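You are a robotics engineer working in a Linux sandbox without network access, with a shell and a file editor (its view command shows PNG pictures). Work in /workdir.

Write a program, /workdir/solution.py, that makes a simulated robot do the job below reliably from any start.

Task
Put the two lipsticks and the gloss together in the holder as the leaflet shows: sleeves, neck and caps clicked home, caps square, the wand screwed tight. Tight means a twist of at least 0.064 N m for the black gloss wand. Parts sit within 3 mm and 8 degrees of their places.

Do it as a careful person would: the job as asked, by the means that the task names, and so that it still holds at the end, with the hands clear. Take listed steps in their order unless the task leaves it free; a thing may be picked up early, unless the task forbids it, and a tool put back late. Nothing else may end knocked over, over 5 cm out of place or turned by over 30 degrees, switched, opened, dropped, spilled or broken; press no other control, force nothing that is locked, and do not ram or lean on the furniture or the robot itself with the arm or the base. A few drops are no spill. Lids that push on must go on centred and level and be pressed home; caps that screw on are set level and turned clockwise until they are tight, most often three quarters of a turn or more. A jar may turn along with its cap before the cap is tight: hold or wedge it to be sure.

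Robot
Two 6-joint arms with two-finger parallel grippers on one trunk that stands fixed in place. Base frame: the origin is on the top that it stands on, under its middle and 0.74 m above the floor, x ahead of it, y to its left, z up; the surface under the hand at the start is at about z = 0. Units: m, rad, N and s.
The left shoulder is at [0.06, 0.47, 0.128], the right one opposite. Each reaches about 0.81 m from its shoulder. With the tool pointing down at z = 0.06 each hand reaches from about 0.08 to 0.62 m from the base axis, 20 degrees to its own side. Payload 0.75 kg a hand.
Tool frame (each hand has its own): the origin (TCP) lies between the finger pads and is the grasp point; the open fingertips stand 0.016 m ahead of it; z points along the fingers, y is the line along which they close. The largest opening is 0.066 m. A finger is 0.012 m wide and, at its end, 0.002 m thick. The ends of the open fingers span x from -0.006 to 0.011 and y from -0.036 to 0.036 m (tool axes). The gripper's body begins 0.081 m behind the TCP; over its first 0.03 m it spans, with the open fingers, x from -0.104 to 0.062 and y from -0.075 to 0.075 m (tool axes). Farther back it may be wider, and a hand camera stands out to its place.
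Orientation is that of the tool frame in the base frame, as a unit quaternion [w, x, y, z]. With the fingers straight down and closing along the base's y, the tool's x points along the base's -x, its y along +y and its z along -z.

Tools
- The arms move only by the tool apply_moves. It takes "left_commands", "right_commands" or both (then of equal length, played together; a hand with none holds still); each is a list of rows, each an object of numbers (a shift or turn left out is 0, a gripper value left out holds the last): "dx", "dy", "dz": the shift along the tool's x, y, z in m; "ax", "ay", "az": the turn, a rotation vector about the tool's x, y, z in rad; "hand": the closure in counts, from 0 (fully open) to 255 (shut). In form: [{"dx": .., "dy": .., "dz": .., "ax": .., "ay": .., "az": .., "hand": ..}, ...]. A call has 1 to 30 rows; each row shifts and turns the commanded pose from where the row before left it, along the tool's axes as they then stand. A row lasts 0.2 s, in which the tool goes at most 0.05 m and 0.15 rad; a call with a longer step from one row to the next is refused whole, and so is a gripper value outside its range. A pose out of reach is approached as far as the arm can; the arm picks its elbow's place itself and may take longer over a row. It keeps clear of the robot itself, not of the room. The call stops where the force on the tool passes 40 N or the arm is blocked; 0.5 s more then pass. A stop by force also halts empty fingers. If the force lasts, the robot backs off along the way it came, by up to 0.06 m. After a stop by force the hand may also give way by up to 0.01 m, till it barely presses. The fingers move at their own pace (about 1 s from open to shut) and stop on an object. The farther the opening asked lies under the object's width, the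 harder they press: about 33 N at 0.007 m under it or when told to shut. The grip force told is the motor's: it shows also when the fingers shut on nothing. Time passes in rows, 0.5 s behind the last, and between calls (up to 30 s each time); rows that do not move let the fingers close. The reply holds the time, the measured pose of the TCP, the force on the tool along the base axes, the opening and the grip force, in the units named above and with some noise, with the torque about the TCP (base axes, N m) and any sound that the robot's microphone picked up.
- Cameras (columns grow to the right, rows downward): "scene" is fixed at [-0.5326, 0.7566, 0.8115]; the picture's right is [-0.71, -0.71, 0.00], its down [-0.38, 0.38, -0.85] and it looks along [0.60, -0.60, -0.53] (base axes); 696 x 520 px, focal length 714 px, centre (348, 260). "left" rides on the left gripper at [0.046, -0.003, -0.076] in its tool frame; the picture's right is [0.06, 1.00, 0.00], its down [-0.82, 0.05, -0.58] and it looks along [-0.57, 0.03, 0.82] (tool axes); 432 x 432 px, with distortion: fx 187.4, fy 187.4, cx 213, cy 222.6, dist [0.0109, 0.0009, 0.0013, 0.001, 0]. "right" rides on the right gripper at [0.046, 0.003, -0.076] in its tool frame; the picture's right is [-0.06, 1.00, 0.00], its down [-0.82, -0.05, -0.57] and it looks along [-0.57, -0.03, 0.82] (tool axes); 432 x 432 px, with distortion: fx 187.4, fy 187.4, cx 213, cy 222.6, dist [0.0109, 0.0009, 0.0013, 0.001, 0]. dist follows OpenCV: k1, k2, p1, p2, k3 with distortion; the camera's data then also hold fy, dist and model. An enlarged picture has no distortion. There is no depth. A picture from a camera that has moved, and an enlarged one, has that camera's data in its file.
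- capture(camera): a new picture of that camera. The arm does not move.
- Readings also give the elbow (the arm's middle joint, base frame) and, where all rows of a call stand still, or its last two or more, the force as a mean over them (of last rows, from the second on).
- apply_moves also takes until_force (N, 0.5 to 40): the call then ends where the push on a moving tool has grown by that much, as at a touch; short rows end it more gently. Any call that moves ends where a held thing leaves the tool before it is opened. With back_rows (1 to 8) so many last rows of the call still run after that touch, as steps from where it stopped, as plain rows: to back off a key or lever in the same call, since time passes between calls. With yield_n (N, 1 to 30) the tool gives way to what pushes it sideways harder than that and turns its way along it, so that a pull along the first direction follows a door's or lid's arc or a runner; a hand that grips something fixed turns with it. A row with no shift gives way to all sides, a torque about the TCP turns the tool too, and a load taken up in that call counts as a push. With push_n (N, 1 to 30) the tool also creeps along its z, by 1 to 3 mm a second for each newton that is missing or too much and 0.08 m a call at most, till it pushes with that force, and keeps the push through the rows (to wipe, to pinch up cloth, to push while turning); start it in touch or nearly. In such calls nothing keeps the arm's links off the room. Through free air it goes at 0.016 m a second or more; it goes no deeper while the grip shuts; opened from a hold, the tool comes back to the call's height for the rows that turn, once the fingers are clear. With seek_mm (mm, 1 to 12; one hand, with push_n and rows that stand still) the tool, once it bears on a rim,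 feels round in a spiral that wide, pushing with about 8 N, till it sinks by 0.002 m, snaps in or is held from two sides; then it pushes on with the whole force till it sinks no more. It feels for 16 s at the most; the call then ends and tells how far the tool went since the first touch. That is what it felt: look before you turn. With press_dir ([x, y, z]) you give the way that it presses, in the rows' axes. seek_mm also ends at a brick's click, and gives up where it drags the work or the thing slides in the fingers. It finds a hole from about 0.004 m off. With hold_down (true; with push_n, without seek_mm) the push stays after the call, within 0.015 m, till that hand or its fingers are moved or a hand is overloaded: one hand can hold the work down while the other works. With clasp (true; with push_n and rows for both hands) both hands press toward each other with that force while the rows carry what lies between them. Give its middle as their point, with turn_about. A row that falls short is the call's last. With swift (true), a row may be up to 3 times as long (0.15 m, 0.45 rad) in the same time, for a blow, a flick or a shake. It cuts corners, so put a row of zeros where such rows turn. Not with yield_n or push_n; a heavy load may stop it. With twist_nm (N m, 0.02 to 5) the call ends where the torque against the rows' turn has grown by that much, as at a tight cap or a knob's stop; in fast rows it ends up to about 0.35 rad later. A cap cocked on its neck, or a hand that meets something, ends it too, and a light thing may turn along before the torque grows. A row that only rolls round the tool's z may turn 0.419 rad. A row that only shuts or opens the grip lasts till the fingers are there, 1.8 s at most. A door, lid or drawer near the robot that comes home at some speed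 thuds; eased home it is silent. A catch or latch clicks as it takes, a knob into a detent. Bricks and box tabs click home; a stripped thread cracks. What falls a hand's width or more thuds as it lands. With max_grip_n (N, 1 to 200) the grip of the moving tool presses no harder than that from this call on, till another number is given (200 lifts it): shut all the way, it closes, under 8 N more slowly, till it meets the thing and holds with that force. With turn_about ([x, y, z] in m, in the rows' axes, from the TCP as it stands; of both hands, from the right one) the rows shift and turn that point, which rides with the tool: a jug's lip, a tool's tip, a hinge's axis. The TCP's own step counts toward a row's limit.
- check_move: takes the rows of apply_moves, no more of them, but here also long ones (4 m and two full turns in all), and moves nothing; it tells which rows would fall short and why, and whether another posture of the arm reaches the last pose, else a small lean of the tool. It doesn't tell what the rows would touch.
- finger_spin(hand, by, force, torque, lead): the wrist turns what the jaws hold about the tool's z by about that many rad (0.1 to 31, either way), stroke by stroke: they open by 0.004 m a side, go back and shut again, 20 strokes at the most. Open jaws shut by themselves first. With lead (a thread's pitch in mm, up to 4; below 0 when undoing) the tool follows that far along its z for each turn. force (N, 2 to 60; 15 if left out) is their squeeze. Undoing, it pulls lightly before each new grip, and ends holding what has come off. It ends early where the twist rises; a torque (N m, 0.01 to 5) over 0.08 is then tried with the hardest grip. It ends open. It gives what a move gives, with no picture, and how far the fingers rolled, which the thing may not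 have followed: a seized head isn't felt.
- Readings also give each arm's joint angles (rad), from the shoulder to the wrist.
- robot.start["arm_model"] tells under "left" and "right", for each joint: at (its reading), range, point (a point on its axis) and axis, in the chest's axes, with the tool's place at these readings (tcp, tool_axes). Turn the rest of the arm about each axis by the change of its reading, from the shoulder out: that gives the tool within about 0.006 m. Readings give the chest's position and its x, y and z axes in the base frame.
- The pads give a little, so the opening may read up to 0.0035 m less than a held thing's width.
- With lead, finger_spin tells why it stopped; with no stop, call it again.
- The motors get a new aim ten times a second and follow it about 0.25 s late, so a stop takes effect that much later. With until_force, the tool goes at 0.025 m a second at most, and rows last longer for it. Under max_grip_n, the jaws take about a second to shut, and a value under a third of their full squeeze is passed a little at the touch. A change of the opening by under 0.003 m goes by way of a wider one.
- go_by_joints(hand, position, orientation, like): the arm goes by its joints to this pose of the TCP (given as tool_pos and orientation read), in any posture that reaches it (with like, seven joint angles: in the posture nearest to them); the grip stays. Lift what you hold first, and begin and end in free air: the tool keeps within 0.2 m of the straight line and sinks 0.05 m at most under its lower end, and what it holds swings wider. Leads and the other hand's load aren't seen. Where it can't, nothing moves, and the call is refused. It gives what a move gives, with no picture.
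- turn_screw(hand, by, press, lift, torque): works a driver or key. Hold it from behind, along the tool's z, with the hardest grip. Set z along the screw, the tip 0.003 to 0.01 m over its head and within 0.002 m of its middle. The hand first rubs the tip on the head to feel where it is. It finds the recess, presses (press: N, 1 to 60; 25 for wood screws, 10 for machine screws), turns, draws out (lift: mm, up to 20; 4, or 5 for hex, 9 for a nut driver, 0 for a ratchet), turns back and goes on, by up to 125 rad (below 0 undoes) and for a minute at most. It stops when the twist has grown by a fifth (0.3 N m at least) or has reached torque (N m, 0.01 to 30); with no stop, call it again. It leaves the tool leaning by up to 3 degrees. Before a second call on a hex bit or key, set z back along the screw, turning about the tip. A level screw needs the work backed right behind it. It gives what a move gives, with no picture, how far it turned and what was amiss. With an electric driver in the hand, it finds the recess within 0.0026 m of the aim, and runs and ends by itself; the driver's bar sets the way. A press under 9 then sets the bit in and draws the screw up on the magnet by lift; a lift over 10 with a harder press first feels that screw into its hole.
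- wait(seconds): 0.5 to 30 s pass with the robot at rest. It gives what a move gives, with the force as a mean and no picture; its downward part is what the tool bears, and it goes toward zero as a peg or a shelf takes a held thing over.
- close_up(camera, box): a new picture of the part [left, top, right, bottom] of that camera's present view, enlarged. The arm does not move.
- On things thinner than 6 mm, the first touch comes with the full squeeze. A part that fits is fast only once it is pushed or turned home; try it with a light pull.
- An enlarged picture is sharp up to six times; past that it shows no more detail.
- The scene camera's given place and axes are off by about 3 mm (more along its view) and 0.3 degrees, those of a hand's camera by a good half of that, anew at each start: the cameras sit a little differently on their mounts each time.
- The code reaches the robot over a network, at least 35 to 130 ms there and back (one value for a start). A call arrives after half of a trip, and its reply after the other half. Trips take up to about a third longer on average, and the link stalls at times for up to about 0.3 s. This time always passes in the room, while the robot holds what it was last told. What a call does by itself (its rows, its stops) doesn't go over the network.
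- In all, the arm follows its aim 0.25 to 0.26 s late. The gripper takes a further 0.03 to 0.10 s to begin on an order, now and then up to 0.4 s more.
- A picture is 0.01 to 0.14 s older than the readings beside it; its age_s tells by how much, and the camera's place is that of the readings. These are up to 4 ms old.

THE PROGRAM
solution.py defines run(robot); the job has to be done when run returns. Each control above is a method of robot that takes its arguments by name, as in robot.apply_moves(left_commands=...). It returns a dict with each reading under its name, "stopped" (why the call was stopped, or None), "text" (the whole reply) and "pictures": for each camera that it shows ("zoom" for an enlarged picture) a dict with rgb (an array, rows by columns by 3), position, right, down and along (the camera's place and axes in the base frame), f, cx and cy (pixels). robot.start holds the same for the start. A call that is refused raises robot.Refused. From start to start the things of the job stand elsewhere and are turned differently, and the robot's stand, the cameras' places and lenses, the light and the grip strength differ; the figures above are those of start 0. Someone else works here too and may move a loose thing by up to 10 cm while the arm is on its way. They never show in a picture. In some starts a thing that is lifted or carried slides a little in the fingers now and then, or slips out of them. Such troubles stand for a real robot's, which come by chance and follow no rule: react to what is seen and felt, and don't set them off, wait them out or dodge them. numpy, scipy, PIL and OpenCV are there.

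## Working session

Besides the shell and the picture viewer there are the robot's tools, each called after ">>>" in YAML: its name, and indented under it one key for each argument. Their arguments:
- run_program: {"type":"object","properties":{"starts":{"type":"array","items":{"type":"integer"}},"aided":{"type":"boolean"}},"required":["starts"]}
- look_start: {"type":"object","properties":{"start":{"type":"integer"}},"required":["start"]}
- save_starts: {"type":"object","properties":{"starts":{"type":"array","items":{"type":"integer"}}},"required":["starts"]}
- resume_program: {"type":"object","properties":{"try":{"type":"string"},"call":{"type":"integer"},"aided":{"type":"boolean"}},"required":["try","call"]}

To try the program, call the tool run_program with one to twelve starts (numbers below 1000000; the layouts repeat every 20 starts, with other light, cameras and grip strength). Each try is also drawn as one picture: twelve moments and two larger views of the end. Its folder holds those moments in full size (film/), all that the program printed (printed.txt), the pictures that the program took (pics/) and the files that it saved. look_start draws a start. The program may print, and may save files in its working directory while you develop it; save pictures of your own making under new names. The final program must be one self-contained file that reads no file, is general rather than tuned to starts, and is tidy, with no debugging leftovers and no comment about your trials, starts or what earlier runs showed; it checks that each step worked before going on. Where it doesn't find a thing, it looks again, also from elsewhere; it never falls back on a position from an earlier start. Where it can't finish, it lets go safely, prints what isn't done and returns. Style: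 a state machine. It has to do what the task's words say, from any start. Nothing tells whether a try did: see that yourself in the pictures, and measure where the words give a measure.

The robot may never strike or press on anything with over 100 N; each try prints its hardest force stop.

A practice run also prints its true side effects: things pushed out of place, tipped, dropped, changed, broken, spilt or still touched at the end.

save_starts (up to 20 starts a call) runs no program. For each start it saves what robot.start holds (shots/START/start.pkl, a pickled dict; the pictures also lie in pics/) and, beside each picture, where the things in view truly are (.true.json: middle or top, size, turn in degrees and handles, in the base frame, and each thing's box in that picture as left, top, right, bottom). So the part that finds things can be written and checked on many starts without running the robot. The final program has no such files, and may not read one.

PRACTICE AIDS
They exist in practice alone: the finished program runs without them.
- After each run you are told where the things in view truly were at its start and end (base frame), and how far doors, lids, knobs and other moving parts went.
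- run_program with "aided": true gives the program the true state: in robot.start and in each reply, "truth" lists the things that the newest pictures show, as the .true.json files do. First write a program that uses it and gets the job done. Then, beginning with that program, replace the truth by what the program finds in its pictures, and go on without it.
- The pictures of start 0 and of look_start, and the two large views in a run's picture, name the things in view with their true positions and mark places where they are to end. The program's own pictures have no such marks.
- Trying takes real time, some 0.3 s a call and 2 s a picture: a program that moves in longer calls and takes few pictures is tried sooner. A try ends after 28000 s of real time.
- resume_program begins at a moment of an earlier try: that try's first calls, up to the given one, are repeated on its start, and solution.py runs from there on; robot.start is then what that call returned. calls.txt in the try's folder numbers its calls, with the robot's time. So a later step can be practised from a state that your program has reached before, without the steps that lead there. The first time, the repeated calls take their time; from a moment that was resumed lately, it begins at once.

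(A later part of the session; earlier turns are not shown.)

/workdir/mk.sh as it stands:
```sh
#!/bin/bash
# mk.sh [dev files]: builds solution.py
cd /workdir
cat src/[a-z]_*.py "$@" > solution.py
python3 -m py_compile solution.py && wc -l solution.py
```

```bash
cd /workdir; cat src/h_planning.py
```

```text
# ---------------------------------------------------------------------------- planning

PAD = np.array([3.6, 0, 13]) * MM
GRIP_HEIGHTS = {CASE: (18, 15, 12), TUBE: (55, 45, 33, 20), SLEEVE: (41, 34, 24, 14), BULLET: (25.5, 22, 16, 10),
                CAP: (40, 36, 25, 14), NECK: (18.5, 10), WAND: (73, 71)}  # mm: from the top end, then from the side
END_TILTS = np.arange(-30, 31, 10) * DEG
SIDE_TILTS = np.outer((1, -1), (35, 45, 55, 65, 75, 90, 105, 115, 125, 135, 145)).ravel() * DEG
HEADINGS = np.arange(0, 360, 15) * DEG
FINGER_GAPS = {6 * MM: 0, 3 * MM: 0.5}  # room beside a part, and what speaks against it
DETOUR = 4  # the cost of putting a part down on the way
HOVER = 18 * MM
TRAVEL_LEVEL = 90 * MM
SCREW_GRIP = np.array([0, 0, 90]) * MM  # where the TCP is on the wand
BODY_SLABS = [  # two opposite corners of each, in mm
    ((-30, -75, -68), (33, 75, -68)), ((-30, -75, -95), (33, 75, -95)), ((33, -22, -68), (62, 22, -84)),
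    ((-45, -24, -100), (-103, 24, -93)), ((-112, -24, -110), (-95, 24, -150)), ((62, -22, -111), (30, 22, -140)),
    ((-32, -32, -170), (32, 32, -170)), ((-32, -32, -220), (32, 32, -220))]


def outline_points(corners, step):
    """Points along a closed polygon, at most that far apart."""
    return np.vstack([np.linspace(a, b, int(np.linalg.norm(b - a) / step) + 1, endpoint=False)
                      for a, b in zip(corners, np.roll(corners, 1, 0))])


def hand_points(opening, step=9 * MM):
    """Points all over the hand, in the tool frame."""
    finger = np.vstack([outline_points(finger_section(back, opening), step * (1 + back / 60))
                        for back in (0, 5, 11, 19, 29, 42, 58, 74)])
    body = [outline_points(np.array([a, (a[0], b[1], a[2]), b, (b[0], a[1], b[2])]) * MM, 2 * step) for a, b in BODY_SLABS]
    return np.vstack([finger, finger * (1, -1, 1), *body])


HAND_HULL = hand_points(20 * MM, step=1)


def hand_bodies(arm):
    """The corners of an arm's two fingers and of its gripper's body."""
    finger = np.vstack([finger_section(back, arm.opening) for back in (0, 52, 74)])
    return [carry(arm.tool, points) for points in (finger, finger * (1, -1, 1), HAND_HULL[HAND_HULL[:, 2] < -60 * MM])]


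def hold_at(height, tilt, shift=0.0):
    """A part's pose in the tool frame when the pads have it at that height on its axis."""
    R = tool_axes(0, tilt)
    return inverse(pose((shift, 0, height) - R @ PAD, R))


def holds(solid):
    """The ways to hold a solid, each after what speaks against it."""
    end, *sides = np.array(GRIP_HEIGHTS[solid]) * MM
    found = [(0.0, hold_at(end, tilt)) for tilt in END_TILTS]
    bites = {5 * MM: 0.2, (-2 if solid.square else 2.5) * MM: 1.0}
    for (k, height), tilt, bite in itertools.product(enumerate(sides), SIDE_TILTS, bites):
        centred = 3 * MM * abs(np.sin(tilt)) + 5 * MM * abs(np.cos(tilt))
        found.append((0.2 * k + bites[bite], hold_at(height, tilt, np.sign(tilt) * (bite - centred))))
    return found


def held_width(solid, hold):
    height = carry(inverse(hold), PAD)[2]
    bottoms, tops, widths = solid.sections.T
    return widths[(bottoms < height + 2.5 * MM) & (tops > height - 2.5 * MM)].max(initial=widths.min())


def unspun(hold):
    """The hold with the part turned about its axis till its y lies along the tool's."""
    return hold @ pose(R=about_z(np.arctan2(-hold[1, 0], hold[1, 1])))


def spun_like(solid, T, model):
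    """The pose turned about the solid's axis toward the model, as far as the solid's symmetry allows."""
    M = T[:3, :3].T @ model[:3, :3]
    spin = np.arctan2(M[1, 0] - M[0, 1], M[0, 0] + M[1, 1])
    return T @ pose(R=about_z(spin - solid.square * wrapped(spin, np.pi / 2)))


def squared(solid, hold):
    """The hold once the pads have centred the part and laid it flat between them."""
    pinch = carry(inverse(hold), PAD)[2] * UP
    axis = unit(hold[:3, 2] * (1, 0, 1))
    flat = pose(R=np.stack([np.cross((0, 1, 0), axis), (0, 1, 0), axis], 1))
    R = spun_like(solid, flat, hold)[:3, :3]
    return pose(carry(hold, pinch) * (1, 0, 1) - R @ pinch, R)


def backed_off(tools, rise):
    """Poses that much higher, reached without moving along the line on which the fingers close."""
    way = UP - tools[..., 2:3, 1] * tools[..., :3, 1]
    return pose(tools[..., :3, 3] + np.asarray(rise)[..., None] * way / np.maximum(way[..., 2:], 0.3), tools[..., :3, :3])


def strain(arm, tools):
    """What each pose asks of the arm; infinite beyond its joints' ranges, under the table and by the other arm."""
    q = arm.linkage.joints(tools)
    room = np.minimum(q - JOINT_LOW, JOINT_HIGH - q)
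    cost = (np.clip(1 - room / 0.3, 0, None) ** 2).sum(1) + 0.4 * q[:, 3] ** 2 + 0.03 * q[:, 5] ** 2
    cost += sum(DETOUR * np.exp(-((q - failed) ** 2).sum(1) / 0.3) for failed in arm.failures)
    lowest = (tools[:, 2, :3] @ HAND_HULL.T).min(1) + tools[:, 2, 3]
    across = -arm.side * (tools[:, 1, 3:] - tools[:, 1, 2:3] * (0, HAND_LENGTH))
    return np.where((room.min(1) > 0.08) & (lowest > 0) & (across.max(1) < 0.2), cost, np.inf)


@dataclass
class Move:
    """A pose at which a hand closes, opens or looks."""
    cost: float = np.inf
    arm: Arm = None
    tool: np.ndarray = None
    opening: float = FULL_OPENING
    rise: float = 0.0  # how far above it the hand arrives

    @property
    def hover(self):
        return backed_off(self.tool, self.rise)


class Choice:
    """Poses that would serve one purpose, with what they cost before the things around them are counted."""

    def __init__(self, arm, tools, costs, opening, rises=0.0):
        self.arm, self.tools, self.opening = arm, tools, opening
        self.rises = np.broadcast_to(rises, len(tools))
        self.costs = costs + strain(arm, tools)
        usable = np.isfinite(self.costs)
        self.costs[usable] += 0.5 * strain(arm, backed_off(tools[usable], self.rises[usable]))
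        self.least = self.costs.min()

    def best(self, scene, limit=np.inf, skip=None):
        points = hand_points(self.opening)
        wanted = np.clip(4.8 * MM - 0.11 * points[:, 2], 0, 12 * MM)
        order, move = np.argsort(self.costs), Move()
        for batch in np.array_split(order, len(order) // 24 + 1):
            batch = batch[self.costs[batch] < min(limit, move.cost)]
            if not len(batch):
                break
            room = np.min([scene.clearance(carry_each(backed_off(self.tools[batch], rise), points), skip) / wanted
                           for rise in (0, HOVER)], (0, 2))
            costs = np.where(room > 0.15, self.costs[batch] + 4 * np.clip(1 - room, 0, None) ** 2, np.inf)
            if costs.min() < move.cost:
                k = batch[costs.argmin()]
                move = Move(costs.min(), self.arm, self.tools[k], self.opening, self.rises[k])
        return move


def cheapest(moves):
    return min(moves, key=lambda move: move.cost, default=Move())


class Planner:
    """Finds how one part gets nearer to its seat: straight in, or stood up or laid down on a free spot first."""

    def __init__(self, scene, arms, part):
        self.scene, self.arms, self.part = scene, arms, part
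        self.yaws = np.arange(0, 360, 90 if part.solid.square else 10) * DEG
        self.seats = scene.seat(part) @ pose(R=about_z(self.yaws))
        self.stops, self.stop_costs = self.stopovers()

    def free_spots(self):
        """The roomiest level place in each patch of the work area, and its room."""
        x, y = np.meshgrid(np.arange(-20, 12) * 0.01, np.arange(-36, 36) * 0.01, indexing="ij")
        places = carry(self.scene.calibration.board, np.stack([x, y, 0 * x], -1))
        places = places.reshape(4, 8, 8, 9, 3).transpose(0, 2, 1, 3, 4).reshape(32, 72, 3)
        places[..., 2] = self.scene.floor(places)
        reach = self.part.solid.length / 2 + 8 * MM
        level = np.ptp(self.scene.floor(places[:, :, None] + reach * compass(8)), axis=2) < MM
        room = level * self.scene.clearance(places + 12 * MM * UP, self.part, floor=False)
        best = np.arange(32), room.argmax(1)
        roomy = room[best] > reach + 10 * MM
        return places[best][roomy], room[best][roomy]

    def stopovers(self):
        """The poses in which the part can be left on the way, and what the rest of the way then costs."""
        solid = self.part.solid
        spots, room = self.free_spots()
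        drawbacks = 2 * (25 * MM / room) ** 2 + (np.linalg.norm(spots - self.seats[0, :3, 3], axis=1) / 0.3) ** 2
        end = hold_at(GRIP_HEIGHTS[solid][0] * MM, 0)
        stops, costs = [], []
        for tilt in (0, 90 * DEG, -90 * DEG)[solid is WAND:]:
            turns = np.tile(about_z(HEADINGS) @ about_y(tilt), (len(spots), 1, 1))
            poses = self.scene.rested(solid, pose(np.repeat(spots, len(HEADINGS), 0) - turns @ solid.middle, turns))
            if tilt:
                grips = [pose(R=about_z(yaw)) @ inverse(hold_at(GRIP_HEIGHTS[solid][1] * MM, lean * DEG))
                         for yaw in (0, np.pi) for lean in (55, -35)]
                onward = DETOUR + np.min([strain(arm, poses @ grip) for arm in self.arms for grip in grips], 0).clip(0, DETOUR)
            else:
                onward = np.min([Choice(arm, self.seats @ inverse(end), 0, 0, self.seat_rise).least
                                 + strain(arm, backed_off(poses @ pose(R=about_z(yaw)) @ inverse(end), 2 * HOVER))
                                 for arm in self.arms for yaw in np.arange(4) * np.pi / 2], 0).clip(0, 1.5 * DETOUR)
            stops.append(poses)
            costs.append(DETOUR + onward + np.repeat(drawbacks, len(HEADINGS)))
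        return np.vstack(stops), np.concatenate(costs)

    @property
    def seat_rise(self):
        return self.part.depth + HOVER * 2 / 3

    def placings(self, arm, hold):
        """The choice of seating a part that is held so, and that of putting it down."""
        opening = held_width(self.part.solid, hold) + 8 * MM
        grip = inverse(unspun(hold))
        lean = np.arccos(np.clip(-hold[2, 2], -1, 1))
        spare = carry(grip, finger_section(0, 0))[:, 2].min() - self.part.sunk
        cost = (lean / (20 * DEG)) ** 2 if spare > (MM if self.part.solid in CLICKING else -3.5 * MM) else np.inf
        tools = self.seats @ grip
        hidden = tools[:, 1, 0] ** 2  # the waiting hand looks along y, and should see a swing between the pads
        return (Choice(arm, tools, cost + 0.4 * hidden, opening, self.seat_rise),
                Choice(arm, self.stops @ grip, self.stop_costs, opening, HOVER))

    def pickings(self, arm, hold, cost):
        """The choices of closing on the part where it lies so as to hold it so."""
        solid = self.part.solid
        top = self.part.hull[:, 2].max()
        for (gap, tightness), skew in itertools.product(FINGER_GAPS.items(), (0, 12, 24) if solid.square else (0,)):
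            yaws = np.r_[self.yaws + skew * DEG, self.yaws - skew * DEG] if skew else self.yaws
            tools = self.part.pose @ pose(R=about_z(yaws)) @ inverse(hold)
            opening = held_width(solid, hold) * (np.cos(skew * DEG) + np.sin(skew * DEG)) + 2 * gap
            tips = carry_each(tools, np.vstack([finger_section(0, opening) * (1, side, 1) for side in (1, -1)]))
            costs = cost + tightness + (skew / 12) ** 2 + 4 * tools[:, 2, 1] ** 2
            yield Choice(arm, tools, costs, opening, top + HOVER - tips[..., 2].min(1))

    def pick(self):
        """The grasp that begins the cheapest way on."""
        options = []
        for arm, (cost, hold) in itertools.product(self.arms, holds(self.part.solid)):
            pickings = [choice for choice in self.pickings(arm, hold, cost) if np.isfinite(choice.least)]
            if pickings:
                placings = self.placings(arm, hold)
                options.append((min(c.least for c in pickings), min(c.least for c in placings), pickings, placings))
        best, lowest = Move(), np.inf
        for pick_bound, place_bound, pickings, placings in sorted(options, key=lambda option: option[0] + option[1]):
            if pick_bound + place_bound >= lowest:
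                break
            move = cheapest(choice.best(self.scene, lowest - place_bound) for choice in pickings)
            if move.cost + place_bound < lowest:
                onward = cheapest(choice.best(self.scene, lowest - move.cost, self.part) for choice in placings)
                if move.cost + onward.cost < lowest:
                    best, lowest = move, move.cost + onward.cost
        return best

    def place(self, arm, hold, reluctance):
        """Where to take a part that is held so, and whether that is its seat."""
        seating, stop = (choice.best(self.scene, skip=self.part) for choice in self.placings(arm, hold))
        seating.cost += reluctance
        return cheapest((seating, stop)), seating.cost < stop.cost


def screwing_grasp(scene, arms, part):
    """A grasp from straight above, with the wrist's axis on the seat's and room for the wrist to roll."""
    tools = pose(carry(scene.seat(part), SCREW_GRIP), tool_axes(HEADINGS))
    return cheapest(Choice(arm, tools, (arm.linkage.sense * arm.linkage.joints(tools)[:, 5] + 0.6) ** 2,
                           part.solid.width + 8 * MM, 2 * HOVER).best(scene) for arm in arms)


def viewpoint(scene, arms, part, side):
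    """A pose from which a hand's camera sees a part from near and from about that side."""
    heading, tilt, reach = (a.ravel() for a in np.meshgrid(HEADINGS, np.arange(-40, 61, 10) * DEG, (0.12, 0.15, 0.19)))
    turns = tool_axes(heading, tilt)
    sight = -turns[:, :, 2]
    rays = part.middle + sight[:, None] * np.arange(0.015, 0.12, 0.005)[:, None]
    costs = (np.arccos(np.clip(sight @ side, -1, 1)) / (25 * DEG)) ** 2 + reach / 0.04
    costs += 4 * (scene.clearance(rays, part).min(1) < 3 * MM)
    return cheapest(Choice(arm, pose(part.middle + reach[:, None] * sight - turns @ arm.mount[:3, 3], turns),
                           costs, arm.opening).best(scene) for arm in arms)


def stretch(scene, arm, start, end, points):
    """Joint readings from start to end, raised at the shoulder till the points pass clear; and the least room."""
    raising = np.array([0, -1.0, 0, 0, 0, 0])
    lifts = np.arange(0, 0.7, 0.035)
    straight = np.linspace(start, end, int(np.abs((end - start) * (3, 3, 2, 1, 1, 0.7)).max() / 0.15) + 2)
    tools = arm.linkage.tool(straight[:, None] + lifts[:, None] * raising + arm.offsets)
    swept = carry_each(tools.reshape(-1, 4, 4), points)
    room = np.minimum(scene.clearance(swept) - 15 * MM, swept[..., 2] - TRAVEL_LEVEL).min(1).reshape(len(straight), -1)
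    needed = ndimage.maximum_filter1d(np.minimum(room, 0).argmax(1), 3)
    needed = np.minimum(np.maximum.accumulate(needed), np.maximum.accumulate(needed[::-1])[::-1])
    return straight + lifts[needed, None] * raising, room[np.arange(len(straight)), needed].min()


def route(scene, arm, goal, load=()):
    """Joint readings that take the hand and its load up, across and down to a pose."""
    points = np.vstack([hand_points(arm.opening, 30 * MM), np.reshape(load, (-1, 3))])
    end, ready = arm.joints(goal), arm.joints(pose((0.27, 0.4 * arm.linkage.shoulder[1], 0.16), tool_axes(0)))
    across, room = stretch(scene, arm, arm.q, end, points)
    if room < -8 * MM:
        legs, rooms = zip(stretch(scene, arm, arm.q, ready, points), stretch(scene, arm, ready, end, points))
        across = np.vstack(legs) if min(rooms) > room else across
    return [*arm.eased([arm.q, across[0]]), *arm.eased(across), *arm.eased([across[-1], end])]
```

```bash
cd /workdir; cat src/z_job.py
```

```text
# ---------------------------------------------------------------------------- the job

SURVEY = (  # the camera's x and y from the board's middle, and its heading, for the left hand
    (-0.14, 0.17, 0), (0.0, 0.17, 0), (-0.05, 0.18, -90), (-0.05, 0.37, -90), (-0.30, 0.19, 0))
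WIDER_SURVEY = ((-0.12, 0.35, 0), (0.05, 0.35, 0), (-0.05, 0.25, 90), (-0.17, 0.22, -130))
SURVEY_HEIGHT = 0.3
SURVEY_BOXES = ((0, 0, 228, 228), (204, 0, 432, 228))
LOOKOUT = np.array([0.13, 0.44, 0.19])  # where the left hand waits and watches, from the board's middle
PATIENCE = 14  # how often a state may come up for one part
PLAY = 2.5 * MM  # how far above its seat a part may seem to be
SNUG = 4.5 * MM  # within this of its seat, what holds a part up is its catch
BEARING = 5.5 * MM  # a hand that stays so far behind its aim bears on something
STEP, OVERRUN = 4.5 * MM, 3 * MM  # a step of a careful move, and how far beyond its end it aims
STROKE, THREAD_STROKES = 1.2, 12  # a stroke of the wrist in rad, and how many run the wand down its thread
THREAD_TRAVEL = 4 * MM
GUIDING_SQUEEZE, SCREWING_SQUEEZE = 3, 15  # N
TIGHT = 0.066  # N m


class Job:
    """The state machine. Each state is a method that returns the next one."""

    def __init__(self, robot):
        self.robot = robot
        self.calibration = Calibration()
        self.sounds = []  # the snaps and pops heard since work on this part began
        self.arms = [Arm(robot, name, self.calibration, self.sounds) for name in ("right", "left")]
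        self.scene = Scene(self.calibration, leaflet_parts())
        self.todo = list(self.scene.parts)
        self.arm = self.arms[0]  # the arm at work
        self.move = Move()  # where its hand closes or opens next
        self.hold = None  # the part's pose in the tool frame while it is held
        self.origin = None  # where the held part was taken from
        self.misses = 0  # how often it has not gone in since
        self.strokes = 0  # how many the wand has had
        self.visits = Counter()

    @property
    def part(self):
        return self.todo[0]

    @property
    def clicked(self):
        return self.sounds[-1:] == ["snap"]

    def run(self):
        state = self.orient
        while state:
            self.visits[state] += 1
            if self.visits[state] > PATIENCE:
                state = self.finish
            try:
                state = state()
            except (Stopped, self.robot.Refused) as trouble:
                print(f"Interrupted: {trouble}")
                state = None if state == self.finish else self.recover
        print(f"Not done: {', '.join(part.name for part in self.todo)}." if self.todo else "The set is together.")

    # ------------------------------------------------------------------------ states

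    def orient(self):
        """Finds the board in the first pictures."""
        views = [arm.lens for arm in self.arms]
        for arm in self.arms:
            arm.lens.hide_fingers(arm.mount, arm.opening, 3 * MM)
        self.calibration.place_board(find_board([*views, View(self.robot.start["pictures"]["scene"])]))
        for arm in self.arms:
            arm.place_view(arm.lens)
        self.scene.leaflet = self.calibration.board @ flat_pose(BOARD_SLAB[1][0] + 15 * MM, 0, 0)
        self.use(self.arms[1])
        return self.survey

    def survey(self):
        """Photographs the table from above and finds all parts that are not yet home."""
        wide = self.part.pose is None and self.visits[self.survey] % 2 == 0
        whole, enlarged = [], []
        for arm in sorted(self.arms, key=lambda arm: arm is not self.arm):
            self.use(arm, FULL_OPENING)
            for x, y, heading in SURVEY + WIDER_SURVEY * wide:
                R = tool_axes(arm.side * heading * DEG, 10 * DEG)
                eye = carry(self.calibration.board, (x, arm.side * y, SURVEY_HEIGHT))
                self.travel(pose(eye - R @ arm.mount[:3, 3], R))
                whole.append(arm.photograph(self.bodies()))
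                enlarged += [arm.photograph(self.bodies(), box) for box in SURVEY_BOXES]
        board = self.calibration.board
        for view in whole + enlarged:
            view.pose = board @ inverse(view.board) @ view.pose
        self.scene.find_leaflet(whole + enlarged)
        for part in self.todo:
            part.put(None)
        wand, stand = self.todo[-1], board @ WAND_STAND
        score, T = in_socket(wand, stand, facing(enlarged, stand[:3, 3] + wand.solid.length * UP))
        if score > LEAST_LIKENESS[wand.colour]:
            wand.put(T, stand)
        lost = [part for part in self.todo if part.pose is None]
        low, high = ((-0.12, -0.52), (0.68, 0.52)) if wide else board[:2, 3] + ((-0.32, -0.42), (0.24, 0.42))
        search = Search(self.scene, enlarged, low, high, [part.colour for part in lost])
        search.map_clutter()
        search.locate(lost)
        return self.choose

    def choose(self):
        """Plans the next grasp, once it is known where the next part is and which way round."""
        if not self.todo:
            return self.finish
        if self.part.pose is None:
            return self.survey
        if self.part.rival is not None and self.visits[self.inspect] < 4:
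            return self.inspect
        if self.part.solid is WAND and self.scene.in_seat(self.part, self.part.pose):
            return self.screw
        self.move = Planner(self.scene, self.arms, self.part).pick()
        return self.approach if self.move.arm else self.survey

    def inspect(self):
        """Looks at one end of the part from near."""
        part = self.part
        end = (part.pose, part.rival)[self.visits[self.inspect] % 2][:3, 2] * (1, 1, 0)
        side = unit(end + 0.2 * unit((0, np.sign(part.middle[1]), 0) - part.middle * (1, 0, 0)))
        move = viewpoint(self.scene, self.arms, part, unit(side + 0.7 * UP))
        if move.arm:
            self.use(move.arm)
            self.travel(move.tool)
            before, view = part.pose, self.look(part.hull)
            if not refind(self.scene, part, [view]):
                return self.survey
            view.pose = shifted(view.pose, carry(before, part.solid.middle) - part.middle)
            place_part(self.scene, part, before, [view, *part.views])
        return self.choose

    def approach(self):
        """Brings the open hand over the part and aims it by a fresh look."""
        part, move = self.part, self.move
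        self.use(move.arm, move.opening)
        self.travel(move.hover)
        before, view = part.pose, self.look(part.hull)
        if not refind(self.scene, part, [view]):
            return self.survey
        if part.socket is None and reversed_in(self.scene, part, view):
            return self.choose
        move.tool = spun_like(part.solid, part.pose, before) @ inverse(before) @ move.tool
        return self.grasp

    def grasp(self):
        """Closes on the part, checks the width between the pads and lifts."""
        arm, part = self.arm, self.part
        if not self.reach_down():
            return self.withdraw
        hold = squared(part.solid, inverse(arm.tool) @ part.pose)
        arm.set_opening(0)
        if not self.grips(hold):
            return self.withdraw
        socket, rise = part.socket, (self.scene.floor(part.hull) - part.hull[:, 2]).max() + HOVER
        self.hold, self.origin, self.misses = hold, part.pose, 0
        part.put(None)
        if socket is None:
            arm.move(backed_off(arm.tool, rise))
        elif distance(socket, self.scene.seat(part)) < PLAY:
            return self.insert
        else:
            self.draw_out(rise)
        return self.bring

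    def bring(self):
        """Takes the part over its seat or over a free spot, and looks at how it lies in the hand."""
        arm, part = self.arm, self.part
        reluctance = 3 * DETOUR * (self.misses > 1 and part.solid is not WAND)
        move, seating = Planner(self.scene, self.arms, part).place(arm, self.hold, reluctance)
        if not move.arm:
            move = Move(0, arm, self.origin @ inverse(self.hold), self.move.opening, HOVER)
        self.move, planned = move, self.hold
        self.travel(move.hover)
        points = np.vstack([carry(arm.tool @ planned, part.solid.hull), carry(move.tool @ planned, part.depth * UP)])
        views = [self.look(points), self.watch(points)]
        self.hold = seen_hold(part, planned, arm.tool, views)
        if not self.grips(self.hold):
            return self.recover
        if distance(self.hold, planned) > 6 * MM or angle_between(self.hold[:3, 2], planned[:3, 2]) > 6 * DEG:
            return self.bring
        move.tool = move.tool @ planned @ inverse(self.hold)
        return self.insert if seating else self.set_down

    def set_down(self):
        """Stands or lays the part on the free spot, to take it anew from there."""
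        self.line_up(0)
        self.lower(-OVERRUN)
        self.part.put(self.scene.rested(self.part.solid, (self.move.tool @ self.hold)[None])[0])
        self.release()
        return self.choose

    def insert(self):
        """Lowers the part into its seat."""
        part = self.part
        seat = spun_like(part.solid, self.scene.seat(part), self.arm.tool @ self.hold)
        self.move.tool, self.move.rise = seat @ inverse(self.hold), part.depth + HOVER * 2 / 3
        self.line_up(part.depth)
        if part.solid is WAND:
            return self.feed if self.lower(part.depth / 2) else self.lift_off
        self.lower(-OVERRUN)
        if self.height > SNUG and not self.clicked:
            self.arm.feel_for_hole(-UP)
        if self.height > SNUG and not self.clicked:
            return self.lift_off
        return self.press if part.solid in CLICKING else self.check

    def feed(self):
        """Lets the wand the rest of the way down, in a grip so light that the neck guides it."""
        self.arm.set_opening(0, GUIDING_SQUEEZE)
        self.lower(MM)
        return self.check

    def press(self):
        """Presses the part home, harder and harder till it clicks."""
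        for _ in range(6):
            if not self.clicked:
                self.arm.press((self.arm.tool @ self.hold)[:3, 3], 4)
        return self.check

    def lift_off(self):
        """Lifts a part that has not gone in, to aim it anew."""
        self.misses += 1
        self.arm.rest()
        self.arm.move(self.move.hover)
        return self.bring

    def check(self):
        """Lets go of the part and looks whether it stands in its seat."""
        part = self.part
        seat = spun_like(part.solid, self.scene.seat(part), self.arm.tool @ self.hold)
        part.put(seat, seat)
        self.release()
        seen = self.sees_seated()
        if self.clicked:
            part.put(seat, seat)
        elif not seen:
            return self.survey
        elif part.solid in CLICKING or part.pose[2, 3] > seat[2, 3] + PLAY:
            return self.choose
        return self.screw if part.solid is WAND else self.advance

    def screw(self):
        """Runs the wand down its thread, and goes on till it resists with the twist that counts as tight."""
        self.move = screwing_grasp(self.scene, self.arms, self.part)
        self.use(self.move.arm, self.move.opening)
        self.travel(self.move.hover)
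        self.look(self.part.hull)
        if not self.reach_down():
            return self.withdraw
        for _ in range(max(THREAD_STROKES - self.strokes, 2)):
            self.stroke()
        resists = not self.stroke(twist_nm=TIGHT)
        self.stroke()
        self.arm.move(self.move.hover)
        if self.sounds[-1:] == ["pop"]:
            print("The wiper neck has come loose.")
            return self.finish
        if not self.sees_seated():
            return self.survey
        sunk = (self.part.socket - self.part.pose)[2, 3] > THREAD_TRAVEL / 2
        return self.advance if resists and sunk else self.screw

    def advance(self):
        """Goes on to the next part."""
        self.todo.pop(0)
        for record in (self.visits, self.sounds, *(arm.failures for arm in self.arms)):
            record.clear()
        return self.choose

    def withdraw(self):
        """Backs off from a grasp that went wrong."""
        self.arm.failures.append(self.arm.joints(self.move.tool))
        self.arm.rest()
        self.arm.set_opening(self.move.opening)
        self.arm.move(self.move.hover)
        return self.survey if self.visits[self.withdraw] % 3 == 0 else self.choose

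    def recover(self):
        """Gets clear after a stop, with the part if it is still in the hand."""
        arm = self.arm
        arm.read(self.robot.wait(seconds=1))
        arm.anchor()
        if self.hold is not None and self.scene.in_seat(self.part, arm.tool @ self.hold):
            return self.check
        if self.move.arm is arm:
            arm.failures.append(arm.joints(self.move.tool))
        if self.hold is not None and self.grips(self.hold):
            self.draw_out(self.part.depth + HOVER)
            return self.bring
        self.hold = None
        arm.set_opening(max(arm.opening, self.move.opening))
        arm.move(backed_off(arm.tool, 2 * HOVER))
        return self.choose

    def finish(self):
        """Puts back what the hand holds and takes the hands away."""
        if self.hold is not None:
            self.move = Move(0, self.arm, self.origin @ inverse(self.hold), self.move.opening, 4 * HOVER)
            self.travel(self.move.hover)
            self.line_up(0)
            self.lower(-OVERRUN)
            self.release()
        self.park()

    # ------------------------------------------------------------------------ steps that the states share

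    def bodies(self):
        held = [] if self.hold is None else [carry(self.arm.tool @ self.hold, self.part.solid.hull)]
        return held + [part.hull for part in self.scene.others()]

    def look(self, points):
        """An enlarged view of some points from the hand at work, once a whole view has placed that hand."""
        self.arm.photograph(self.bodies())
        return self.arm.zoom_at(points, self.bodies(), 60)

    def watch(self, points):
        """An enlarged view of some points from the hand that waits, less what stands before them."""
        watcher, hand = self.arms[self.arm is self.arms[0]], hand_bodies(self.arm)
        view = watcher.zoom_at(points, self.bodies() + hand)
        eye = view.pose[:2, 3]
        reach = np.linalg.norm(points[:, :2] - eye, axis=1).min() - 10 * MM
        nearer = [part.hull for part in self.scene.others(self.part) if np.linalg.norm(part.middle[:2] - eye) < reach]
        view.hide(hand + nearer, 2)
        return view

    def sees_seated(self):
        """Measures the part's pose in its seat with both hands' cameras; false if it is not there."""
        return refind(self.scene, self.part, [self.look(self.part.hull), self.watch(self.part.hull)])

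    def travel(self, goal):
        load = () if self.hold is None else carry(self.hold, self.part.solid.hull)
        self.arm.follow(route(self.scene, self.arm, goal, load))

    def park(self):
        """Takes the hand at work aside, to where its camera sees the holder."""
        place = carry(self.calibration.board, LOOKOUT * (1, self.arm.side, 1))
        x, y, _ = self.calibration.holder[:3, 3] - place
        self.travel(pose(place, tool_axes(np.arctan2(y, x), 10 * DEG)))
        self.arm.photograph(self.bodies())

    def use(self, arm, opening=None):
        """Makes an arm the one at work, after the other has made way."""
        if arm is not self.arm:
            self.park()
            self.arm = arm
        if opening is not None and abs(opening - arm.opening) > MM:
            arm.set_opening(opening)

    def reach_down(self):
        """Goes from above to the planned pose with the fingers open; false if something is in the way."""
        arm, goal = self.arm, self.move.tool
        arm.settle(self.move.hover, 1.2 * MM, tries=2)
        arm.move(goal, step=8 * MM)
        if arm.miss(goal, PAD) < BEARING:
            arm.settle(goal, MM, PAD)
        return arm.miss(goal, PAD) < 3 * MM

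    def grips(self, hold):
        return -3.5 * MM < self.arm.opening - held_width(self.part.solid, hold) < MM

    @property
    def height(self):
        """How far the held part is above its planned place."""
        return (self.arm.tool @ self.hold - self.move.tool @ self.hold)[2, 3]

    def line_up(self, depth):
        """Brings the held part exactly over its planned place, a little higher than it has to go down."""
        goal = shifted(self.move.tool, min(depth + 4 * MM, self.height + 7 * MM) * UP)
        self.arm.move(goal, step=8 * MM)
        self.arm.settle(goal, 0.8 * MM, self.hold[:3, 3])

    def lower(self, height):
        """Lowers the held part in small steps to a height over its planned place; false if it clicks or bears before."""
        for level in np.arange(height, self.height - STEP / 2, STEP)[::-1]:
            self.arm.follow([self.arm.joints(shifted(self.move.tool, level * UP))], learn=False)
            if self.height - level > BEARING or self.clicked:
                return False
        return True

    def draw_out(self, rise):
        """Lifts the held part in small steps, feeling for the way out where it catches."""
        arm, start = self.arm, self.arm.tool
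        for level in np.arange(STEP, rise + STEP, STEP):
            if level > (arm.tool - start)[2, 3]:
                arm.follow([arm.joints(shifted(start, level * UP))], learn=False)
            if level > (arm.tool - start)[2, 3] + BEARING:
                arm.feel_for_hole(UP)

    def release(self):
        arm = self.arm
        arm.rest()
        arm.set_opening(self.move.opening)
        rise = carry(arm.tool @ self.hold, self.part.solid.hull)[:, 2].max() + HOVER - carry(arm.tool, FINGER_TIP)[2]
        self.hold = None
        arm.move(backed_off(arm.tool, rise))

    def stroke(self, **limit):
        """Turns the wand by one stroke of the wrist, which is well centred first; false if the limit ends it."""
        arm, goal = self.arm, self.move.tool
        if np.linalg.norm((arm.tool - goal)[:3, 3] / (1.2, 1.2, 3)) > MM or arm.miss(goal, PAD) > 3 * MM:
            arm.settle(goal, 0.7 * MM, PAD)
        arm.rest()
        arm.set_opening(0, SCREWING_SQUEEZE)
        whole = arm.roll(STROKE, 6 if limit else 4, **limit)
        arm.set_opening(self.move.opening)
        arm.roll(arm.linkage.sense * (arm.joints(goal) - arm.q)[5], 4)
        self.strokes += 1
        return whole


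def run(robot):
    Job(robot).run()
```

```bash
cd /workdir; cat dev/trace.py; ./mk.sh dev/trace.py
```

```text
# ---- dev harness
import pickle, time, traceback, sys
np.set_printoptions(precision=1, suppress=True, linewidth=220)
CALL_LIMIT, TIME_LIMIT = 900, 1400
class Abort(Exception): pass
class Tap:
    def __init__(s, robot):
        s.robot, s.start, s.Refused, s.calls, s.truth, s.fresh = robot, robot.start, robot.Refused, [], {}, set()
        s.note(robot.start); s.t = 0
    def note(s, r):
        if r.get("truth"):
            s.fresh = {t["name"] for t in r["truth"]}
            for t in r["truth"]: s.truth[t["name"]] = t
    def __getattr__(s, name):
        def call(**kw):
            if len(s.calls) > CALL_LIMIT or s.t > TIME_LIMIT: raise Abort()
            try: r = getattr(s.robot, name)(**kw)
            except s.Refused as e:
                s.calls.append((name, kw, str(e))); log("   REFUSED", name, e); raise
            s.note(r); s.t = r.get("time_s", s.t)
            s.calls.append((name, kw, dict(r, pictures={k: dict(p, rgb=None) for k, p in (r.get("pictures") or {}).items()})))
            if r.get("stopped") or r.get("heard"): log("   #%d" % len(s.calls), name, "stopped:", r.get("stopped"), "heard:", r.get("heard"))
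            return r
        return call
LOGF = []
def log(*a):
    if not LOGF: LOGF.append(open("trace.txt", "w"))
    print(*a, file=LOGF[0], flush=True)
def truth_of(job, part):
    tap = job.robot
    ts = [t for n, t in tap.truth.items() if all(w in n for w in part.name.split())]
    b = tap.truth.get("green work board")
    if not ts or not b: return None
    M = job.calibration.board @ inverse(flat_pose(*b["centre"][:2], (b["yaw"] + 90) * DEG))
    return dict(ts[0], centre=carry(M, ts[0]["centre"]), fresh=ts[0]["name"] in tap.fresh)
def versus(job, part, T):
    if T is None: s = "NONE"
    else:
        c = carry(T, part.solid.length / 2 * UP); s = f"{c / MM} tilt {np.arccos(np.clip(T[2, 2], -1, 1)) / DEG:.0f}"
    t = truth_of(job, part)
    if t:
        s += f" | true tilt {t['tilt']}" + ("" if t["fresh"] else " (old)")
        if T is None: s += f" at {t['centre'] / MM}"
        else:
            d = (c - t["centre"]) / MM; s += f" err {d}" + (" <<<" if np.linalg.norm(d) > 2.5 and t["fresh"] else "")
            if part.solid.square and t["tilt"] < 10: s += f" yaw err {wrapped(np.arctan2(T[1, 0], T[0, 0]) - t['yaw'] * DEG, np.pi / 2) / DEG:.0f} true {wrapped(t['yaw'], 90)}"
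    return s
def descr(m):
    if m is None or m.arm is None: return "NO MOVE"
    R = m.tool[:3, :3]; hd = np.arctan2(-R[0, 1], R[1, 1]); tilt = np.arcsin(np.clip(R[:, 2] @ about_z(hd)[:, 0], -1, 1))
    return f"{m.arm.name} c{m.cost:.1f} pad {carry(m.tool, PAD) / MM} hd {hd / DEG:.0f} tilt {tilt / DEG:.0f} roll {np.arcsin(R[2, 1]) / DEG:.0f} op {m.opening / MM:.0f}"
def hdiff(a, b): return f"d{(a[:3, 3] - b[:3, 3]) / MM} r{turn_vector(a[:3, :3] @ b[:3, :3].T) / DEG}"
JOB = []; LAST = {}; MARGIN = {}
def reply(): return [c[2] for c in JOB[0].robot.calls[-5:] if isinstance(c[2], dict) and "left_ft_force" in c[2]][-1]
def brief(job):
    out = []
    for n in ("gloss wand", "wiper neck"):
        p = [p for p in job.scene.parts if p.name == n][0]; t = truth_of(job, p)
        if t: out.append(f"{n[-4:]} {(t['centre'] - carry(job.scene.seat(p), p.solid.length / 2 * UP)) / MM} t{t['tilt']} y{t['yaw']}"); LAST[n] = t["yaw"]
    return " ".join(out) + (" diff %d" % ((LAST["gloss wand"] - LAST["wiper neck"]) % 360) if len(out) == 2 and None not in (LAST["gloss wand"], LAST["wiper neck"]) else "")
SNAPS = []
def snapshot(job, state):
    cal, m = job.calibration, job.move
    return dict(call=len(job.robot.calls), state=state, x=cal.x.copy(), P=cal.covariance.copy(), greens={k: [np.median(g, 0)] * 50 if g else [] for k, g in cal.greens.items()},
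                leaflet=job.scene.leaflet, clutter=job.scene.clutter, parts={p.name: (p.pose, p.rival, p.socket) for p in job.scene.parts}, todo=[p.name for p in job.todo],
                arms={a.name: (a.q.copy(), a.aim.copy(), a.trim.copy(), a.opening, list(a.failures)) for a in job.arms}, arm=job.arm.name,
                move=(m.cost, m.arm and m.arm.name, None if m.tool is None else m.tool.copy(), m.opening, m.rise), sounds=list(job.sounds), board=job.robot.truth.get("green work board"),
                plain={k: v for k, v in vars(job).items() if v is None or isinstance(v, (int, float, np.ndarray))}, visits={k.__name__: v for k, v in job.visits.items()})
def restore(job, S):
    cal = job.calibration; cal.x, cal.covariance, cal.greens = S["x"], S["P"], S["greens"]; job.scene.leaflet, job.scene.clutter = S["leaflet"], (S["clutter"][0], S["clutter"][1].astype(float))
    for p in job.scene.parts: p.pose, p.rival, p.socket = S["parts"][p.name]
    job.todo = [p for p in job.scene.parts if p.name in S["todo"]]; arms = {a.name: a for a in job.arms}
    for a in job.arms: a.q, a.aim, a.trim, a.opening, a.failures = S["arms"][a.name]
    job.arm = arms[S["arm"]]; job.move = Move(S["move"][0], arms.get(S["move"][1]), *S["move"][2:]); job.sounds[:] = S["sounds"]; vars(job).update(S["plain"])
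    if S["board"]: job.robot.truth["green work board"] = S["board"]
    return getattr(job, S["state"])
BLOB = None
def wrap_state(name):
    f = getattr(Job, name)
    def g(job):
        part = job.todo[0] if job.todo else None; t0 = time.process_time(); old = job.hold
        log(f"[{len(job.robot.calls)} t{job.robot.t:.0f}] {name} {part.name if part else ''}")
        SNAPS.append(snapshot(job, name))
        nxt = f(job)
        if name == "survey":
            for p in job.todo: log("    ", p.name, versus(job, p, p.pose), "margin %.0f" % MARGIN.get(p.name, 0), "rival" * (p.rival is not None), "socket" * (p.socket is not None))
            log("     leaflet", (inverse(job.calibration.board) @ job.scene.leaflet)[:3, 3] / MM, "board", job.calibration.x[:6] * 1000, "cpu %.0f" % (time.process_time() - t0))
        if name == "choose" and nxt == job.approach: log("     pick", descr(job.move), "cpu %.0f" % (time.process_time() - t0))
        if name == "inspect": log("    ", versus(job, part, part.pose), "margin %.0f" % MARGIN.get(part.name, 0))
        if name == "grasp": log("     width %.1f" % (job.arm.opening / MM))
        if name == "bring" and job.hold is not None:
            log("     to", descr(job.move), "| hold", hdiff(job.hold, old))
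            log("     held", versus(job, part, job.arm.tool @ job.hold))
        if name in ("check", "screw") and part.solid is WAND: log("     thread", brief(job))
        return nxt
    g.__name__ = name
    setattr(Job, name, g)
for _n in "orient survey choose inspect approach grasp bring set_down insert feed press lift_off check screw advance withdraw recover finish".split():
    if hasattr(Job, _n): wrap_state(_n)
DUMPS = []
def pack(v): return dict(png=cv2.imencode(".png", v.rgb)[1], focal=v.focal, centre=v.centre, pose=v.pose.copy(), cast=v.cast, hidden=cv2.imencode(".png", v.hidden)[1], agreement=getattr(v, "agreement", None))
def dump(kind, part, views, **more):
    job = JOB[0]
    DUMPS.append(dict(kind=kind, call=len(job.robot.calls), name=part.name, views=[pack(v) for v in views], truth=truth_of(job, part), x=job.calibration.x.copy(), arm=job.arm.name, opening=job.arm.opening,
                      others={p.name: p.pose for p in job.scene.others(part)}, state=sys._getframe(2).f_code.co_name, **more))
_climb = climb
def climb(*a):
    r = _climb(*a); LAST["score"] = r[0]; return r
_ways = ways_round
def ways_round(scene, part, T, views):
    o, sc = _ways(scene, part, T, views); b = sc.argmax(); same = o[:, :3, 2] @ T[:3, 2] >= 0.7
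    MARGIN[part.name] = sc[b] - sc[o[:, :3, 2] @ o[b, :3, 2] < 0.7].max()
    if sys._getframe(1).f_code.co_name == "reversed_in": log("     this way by %.0f" % (sc[same].max() - sc[~same].max()))
    return o, sc
_refind = refind
def refind(scene, part, views):
    dump("refind", part, views, pose=part.pose, socket=part.socket)
    before = part.middle; ok = _refind(scene, part, views)
    log("     refind", ok, "score %.2f" % LAST["score"], "shift", (part.middle - before) / MM, versus(JOB[0], part, part.pose), "agree", *[np.round(np.array(v.agreement) * 100).astype(int) for v in views])
    return ok
_seen_hold = seen_hold
def seen_hold(part, hold, tool, views):
    dump("hold", part, views, hold=hold, tool=tool)
    return _seen_hold(part, hold, tool, views)
_feel = Arm.feel_for_hole
def feel(arm, way):
    job = JOB[0]; t = job.robot.t; _feel(arm, way)
    log("     seek %+d %.0f s" % (way[2], job.robot.t - t), (arm.tool @ job.hold - job.move.tool @ job.hold)[:3, 3] / MM, [l for l in reply()["text"].split("\n") if not l.startswith(("left_", "right_", "chest", "time_s", "stopped")) and ":" in l and "truth" not in l][:4])
Arm.feel_for_hole = feel
_follow = Arm.follow
def follow(arm, path, learn=True):
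    _follow(arm, path, learn)
    caller = sys._getframe(1); who = caller.f_code.co_name
    if who == "lower":
        job = JOB[0]; goal = job.move.tool
        log("         level %.1f" % (caller.f_locals["level"] / MM), (arm.tool @ job.hold - goal @ job.hold)[:3, 3] / MM, reply()[arm.name + "_ft_force"])
    elif who == "draw_out":
        log("         out %.1f" % (caller.f_locals["level"] / MM), (arm.tool - caller.f_locals["start"])[:3, 3] / MM, reply()[arm.name + "_ft_force"])
    elif who in ("settle", "move", "travel"):
        goal = caller.f_locals["goal"]
        log("       ", who, len(path), (carry(arm.tool, PAD) - carry(goal, PAD)) / MM, turn_vector(arm.tool[:3, :3] @ goal[:3, :3].T) / DEG)
Arm.follow = follow
_press = Arm.press
def press(arm, point, force):
    _press(arm, point, force); job = JOB[0]
    log("         press", (arm.tool @ job.hold - job.move.tool @ job.hold)[:3, 3] / MM, reply()[arm.name + "_ft_force"])
Arm.press = press
_stroke = Job.stroke
def stroke(job, **limit):
    r = _stroke(job, **limit); log("       stroke", job.strokes, limit, r, (job.arm.tool - job.move.tool)[:3, 3] / MM)
    return r
Job.stroke = stroke
def run(robot):
    tap = Tap(robot)
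    if BLOB:
        import base64, zlib
        B = pickle.loads(zlib.decompress(base64.b64decode(BLOB))); tap.start = B["start"]
    job = Job(tap); JOB.append(job)
    if BLOB: job.orient = lambda: restore(job, B["snap"])
    try: job.run()
    except Abort:
        log("ABORT"); print("abort")
    except Exception:
        log(traceback.format_exc()); print(traceback.format_exc()[-700:])
    for p in job.scene.parts:
        t = truth_of(job, p)
        if t: log("END", p.name, (t["centre"] - carry(job.scene.seat(p), p.solid.length / 2 * UP)) / MM, t["tilt"], t["yaw"])
    log("calls", len(tap.calls), "cpu", time.process_time())
    pickle.dump(DUMPS, open("dumps.pkl", "wb")); pickle.dump(SNAPS, open("snaps.pkl", "wb"))
    if type(robot).__name__ != "Replay": pickle.dump(dict(start=robot.start, calls=tap.calls), open("calls.pkl", "wb"))
2227 solution.py
```

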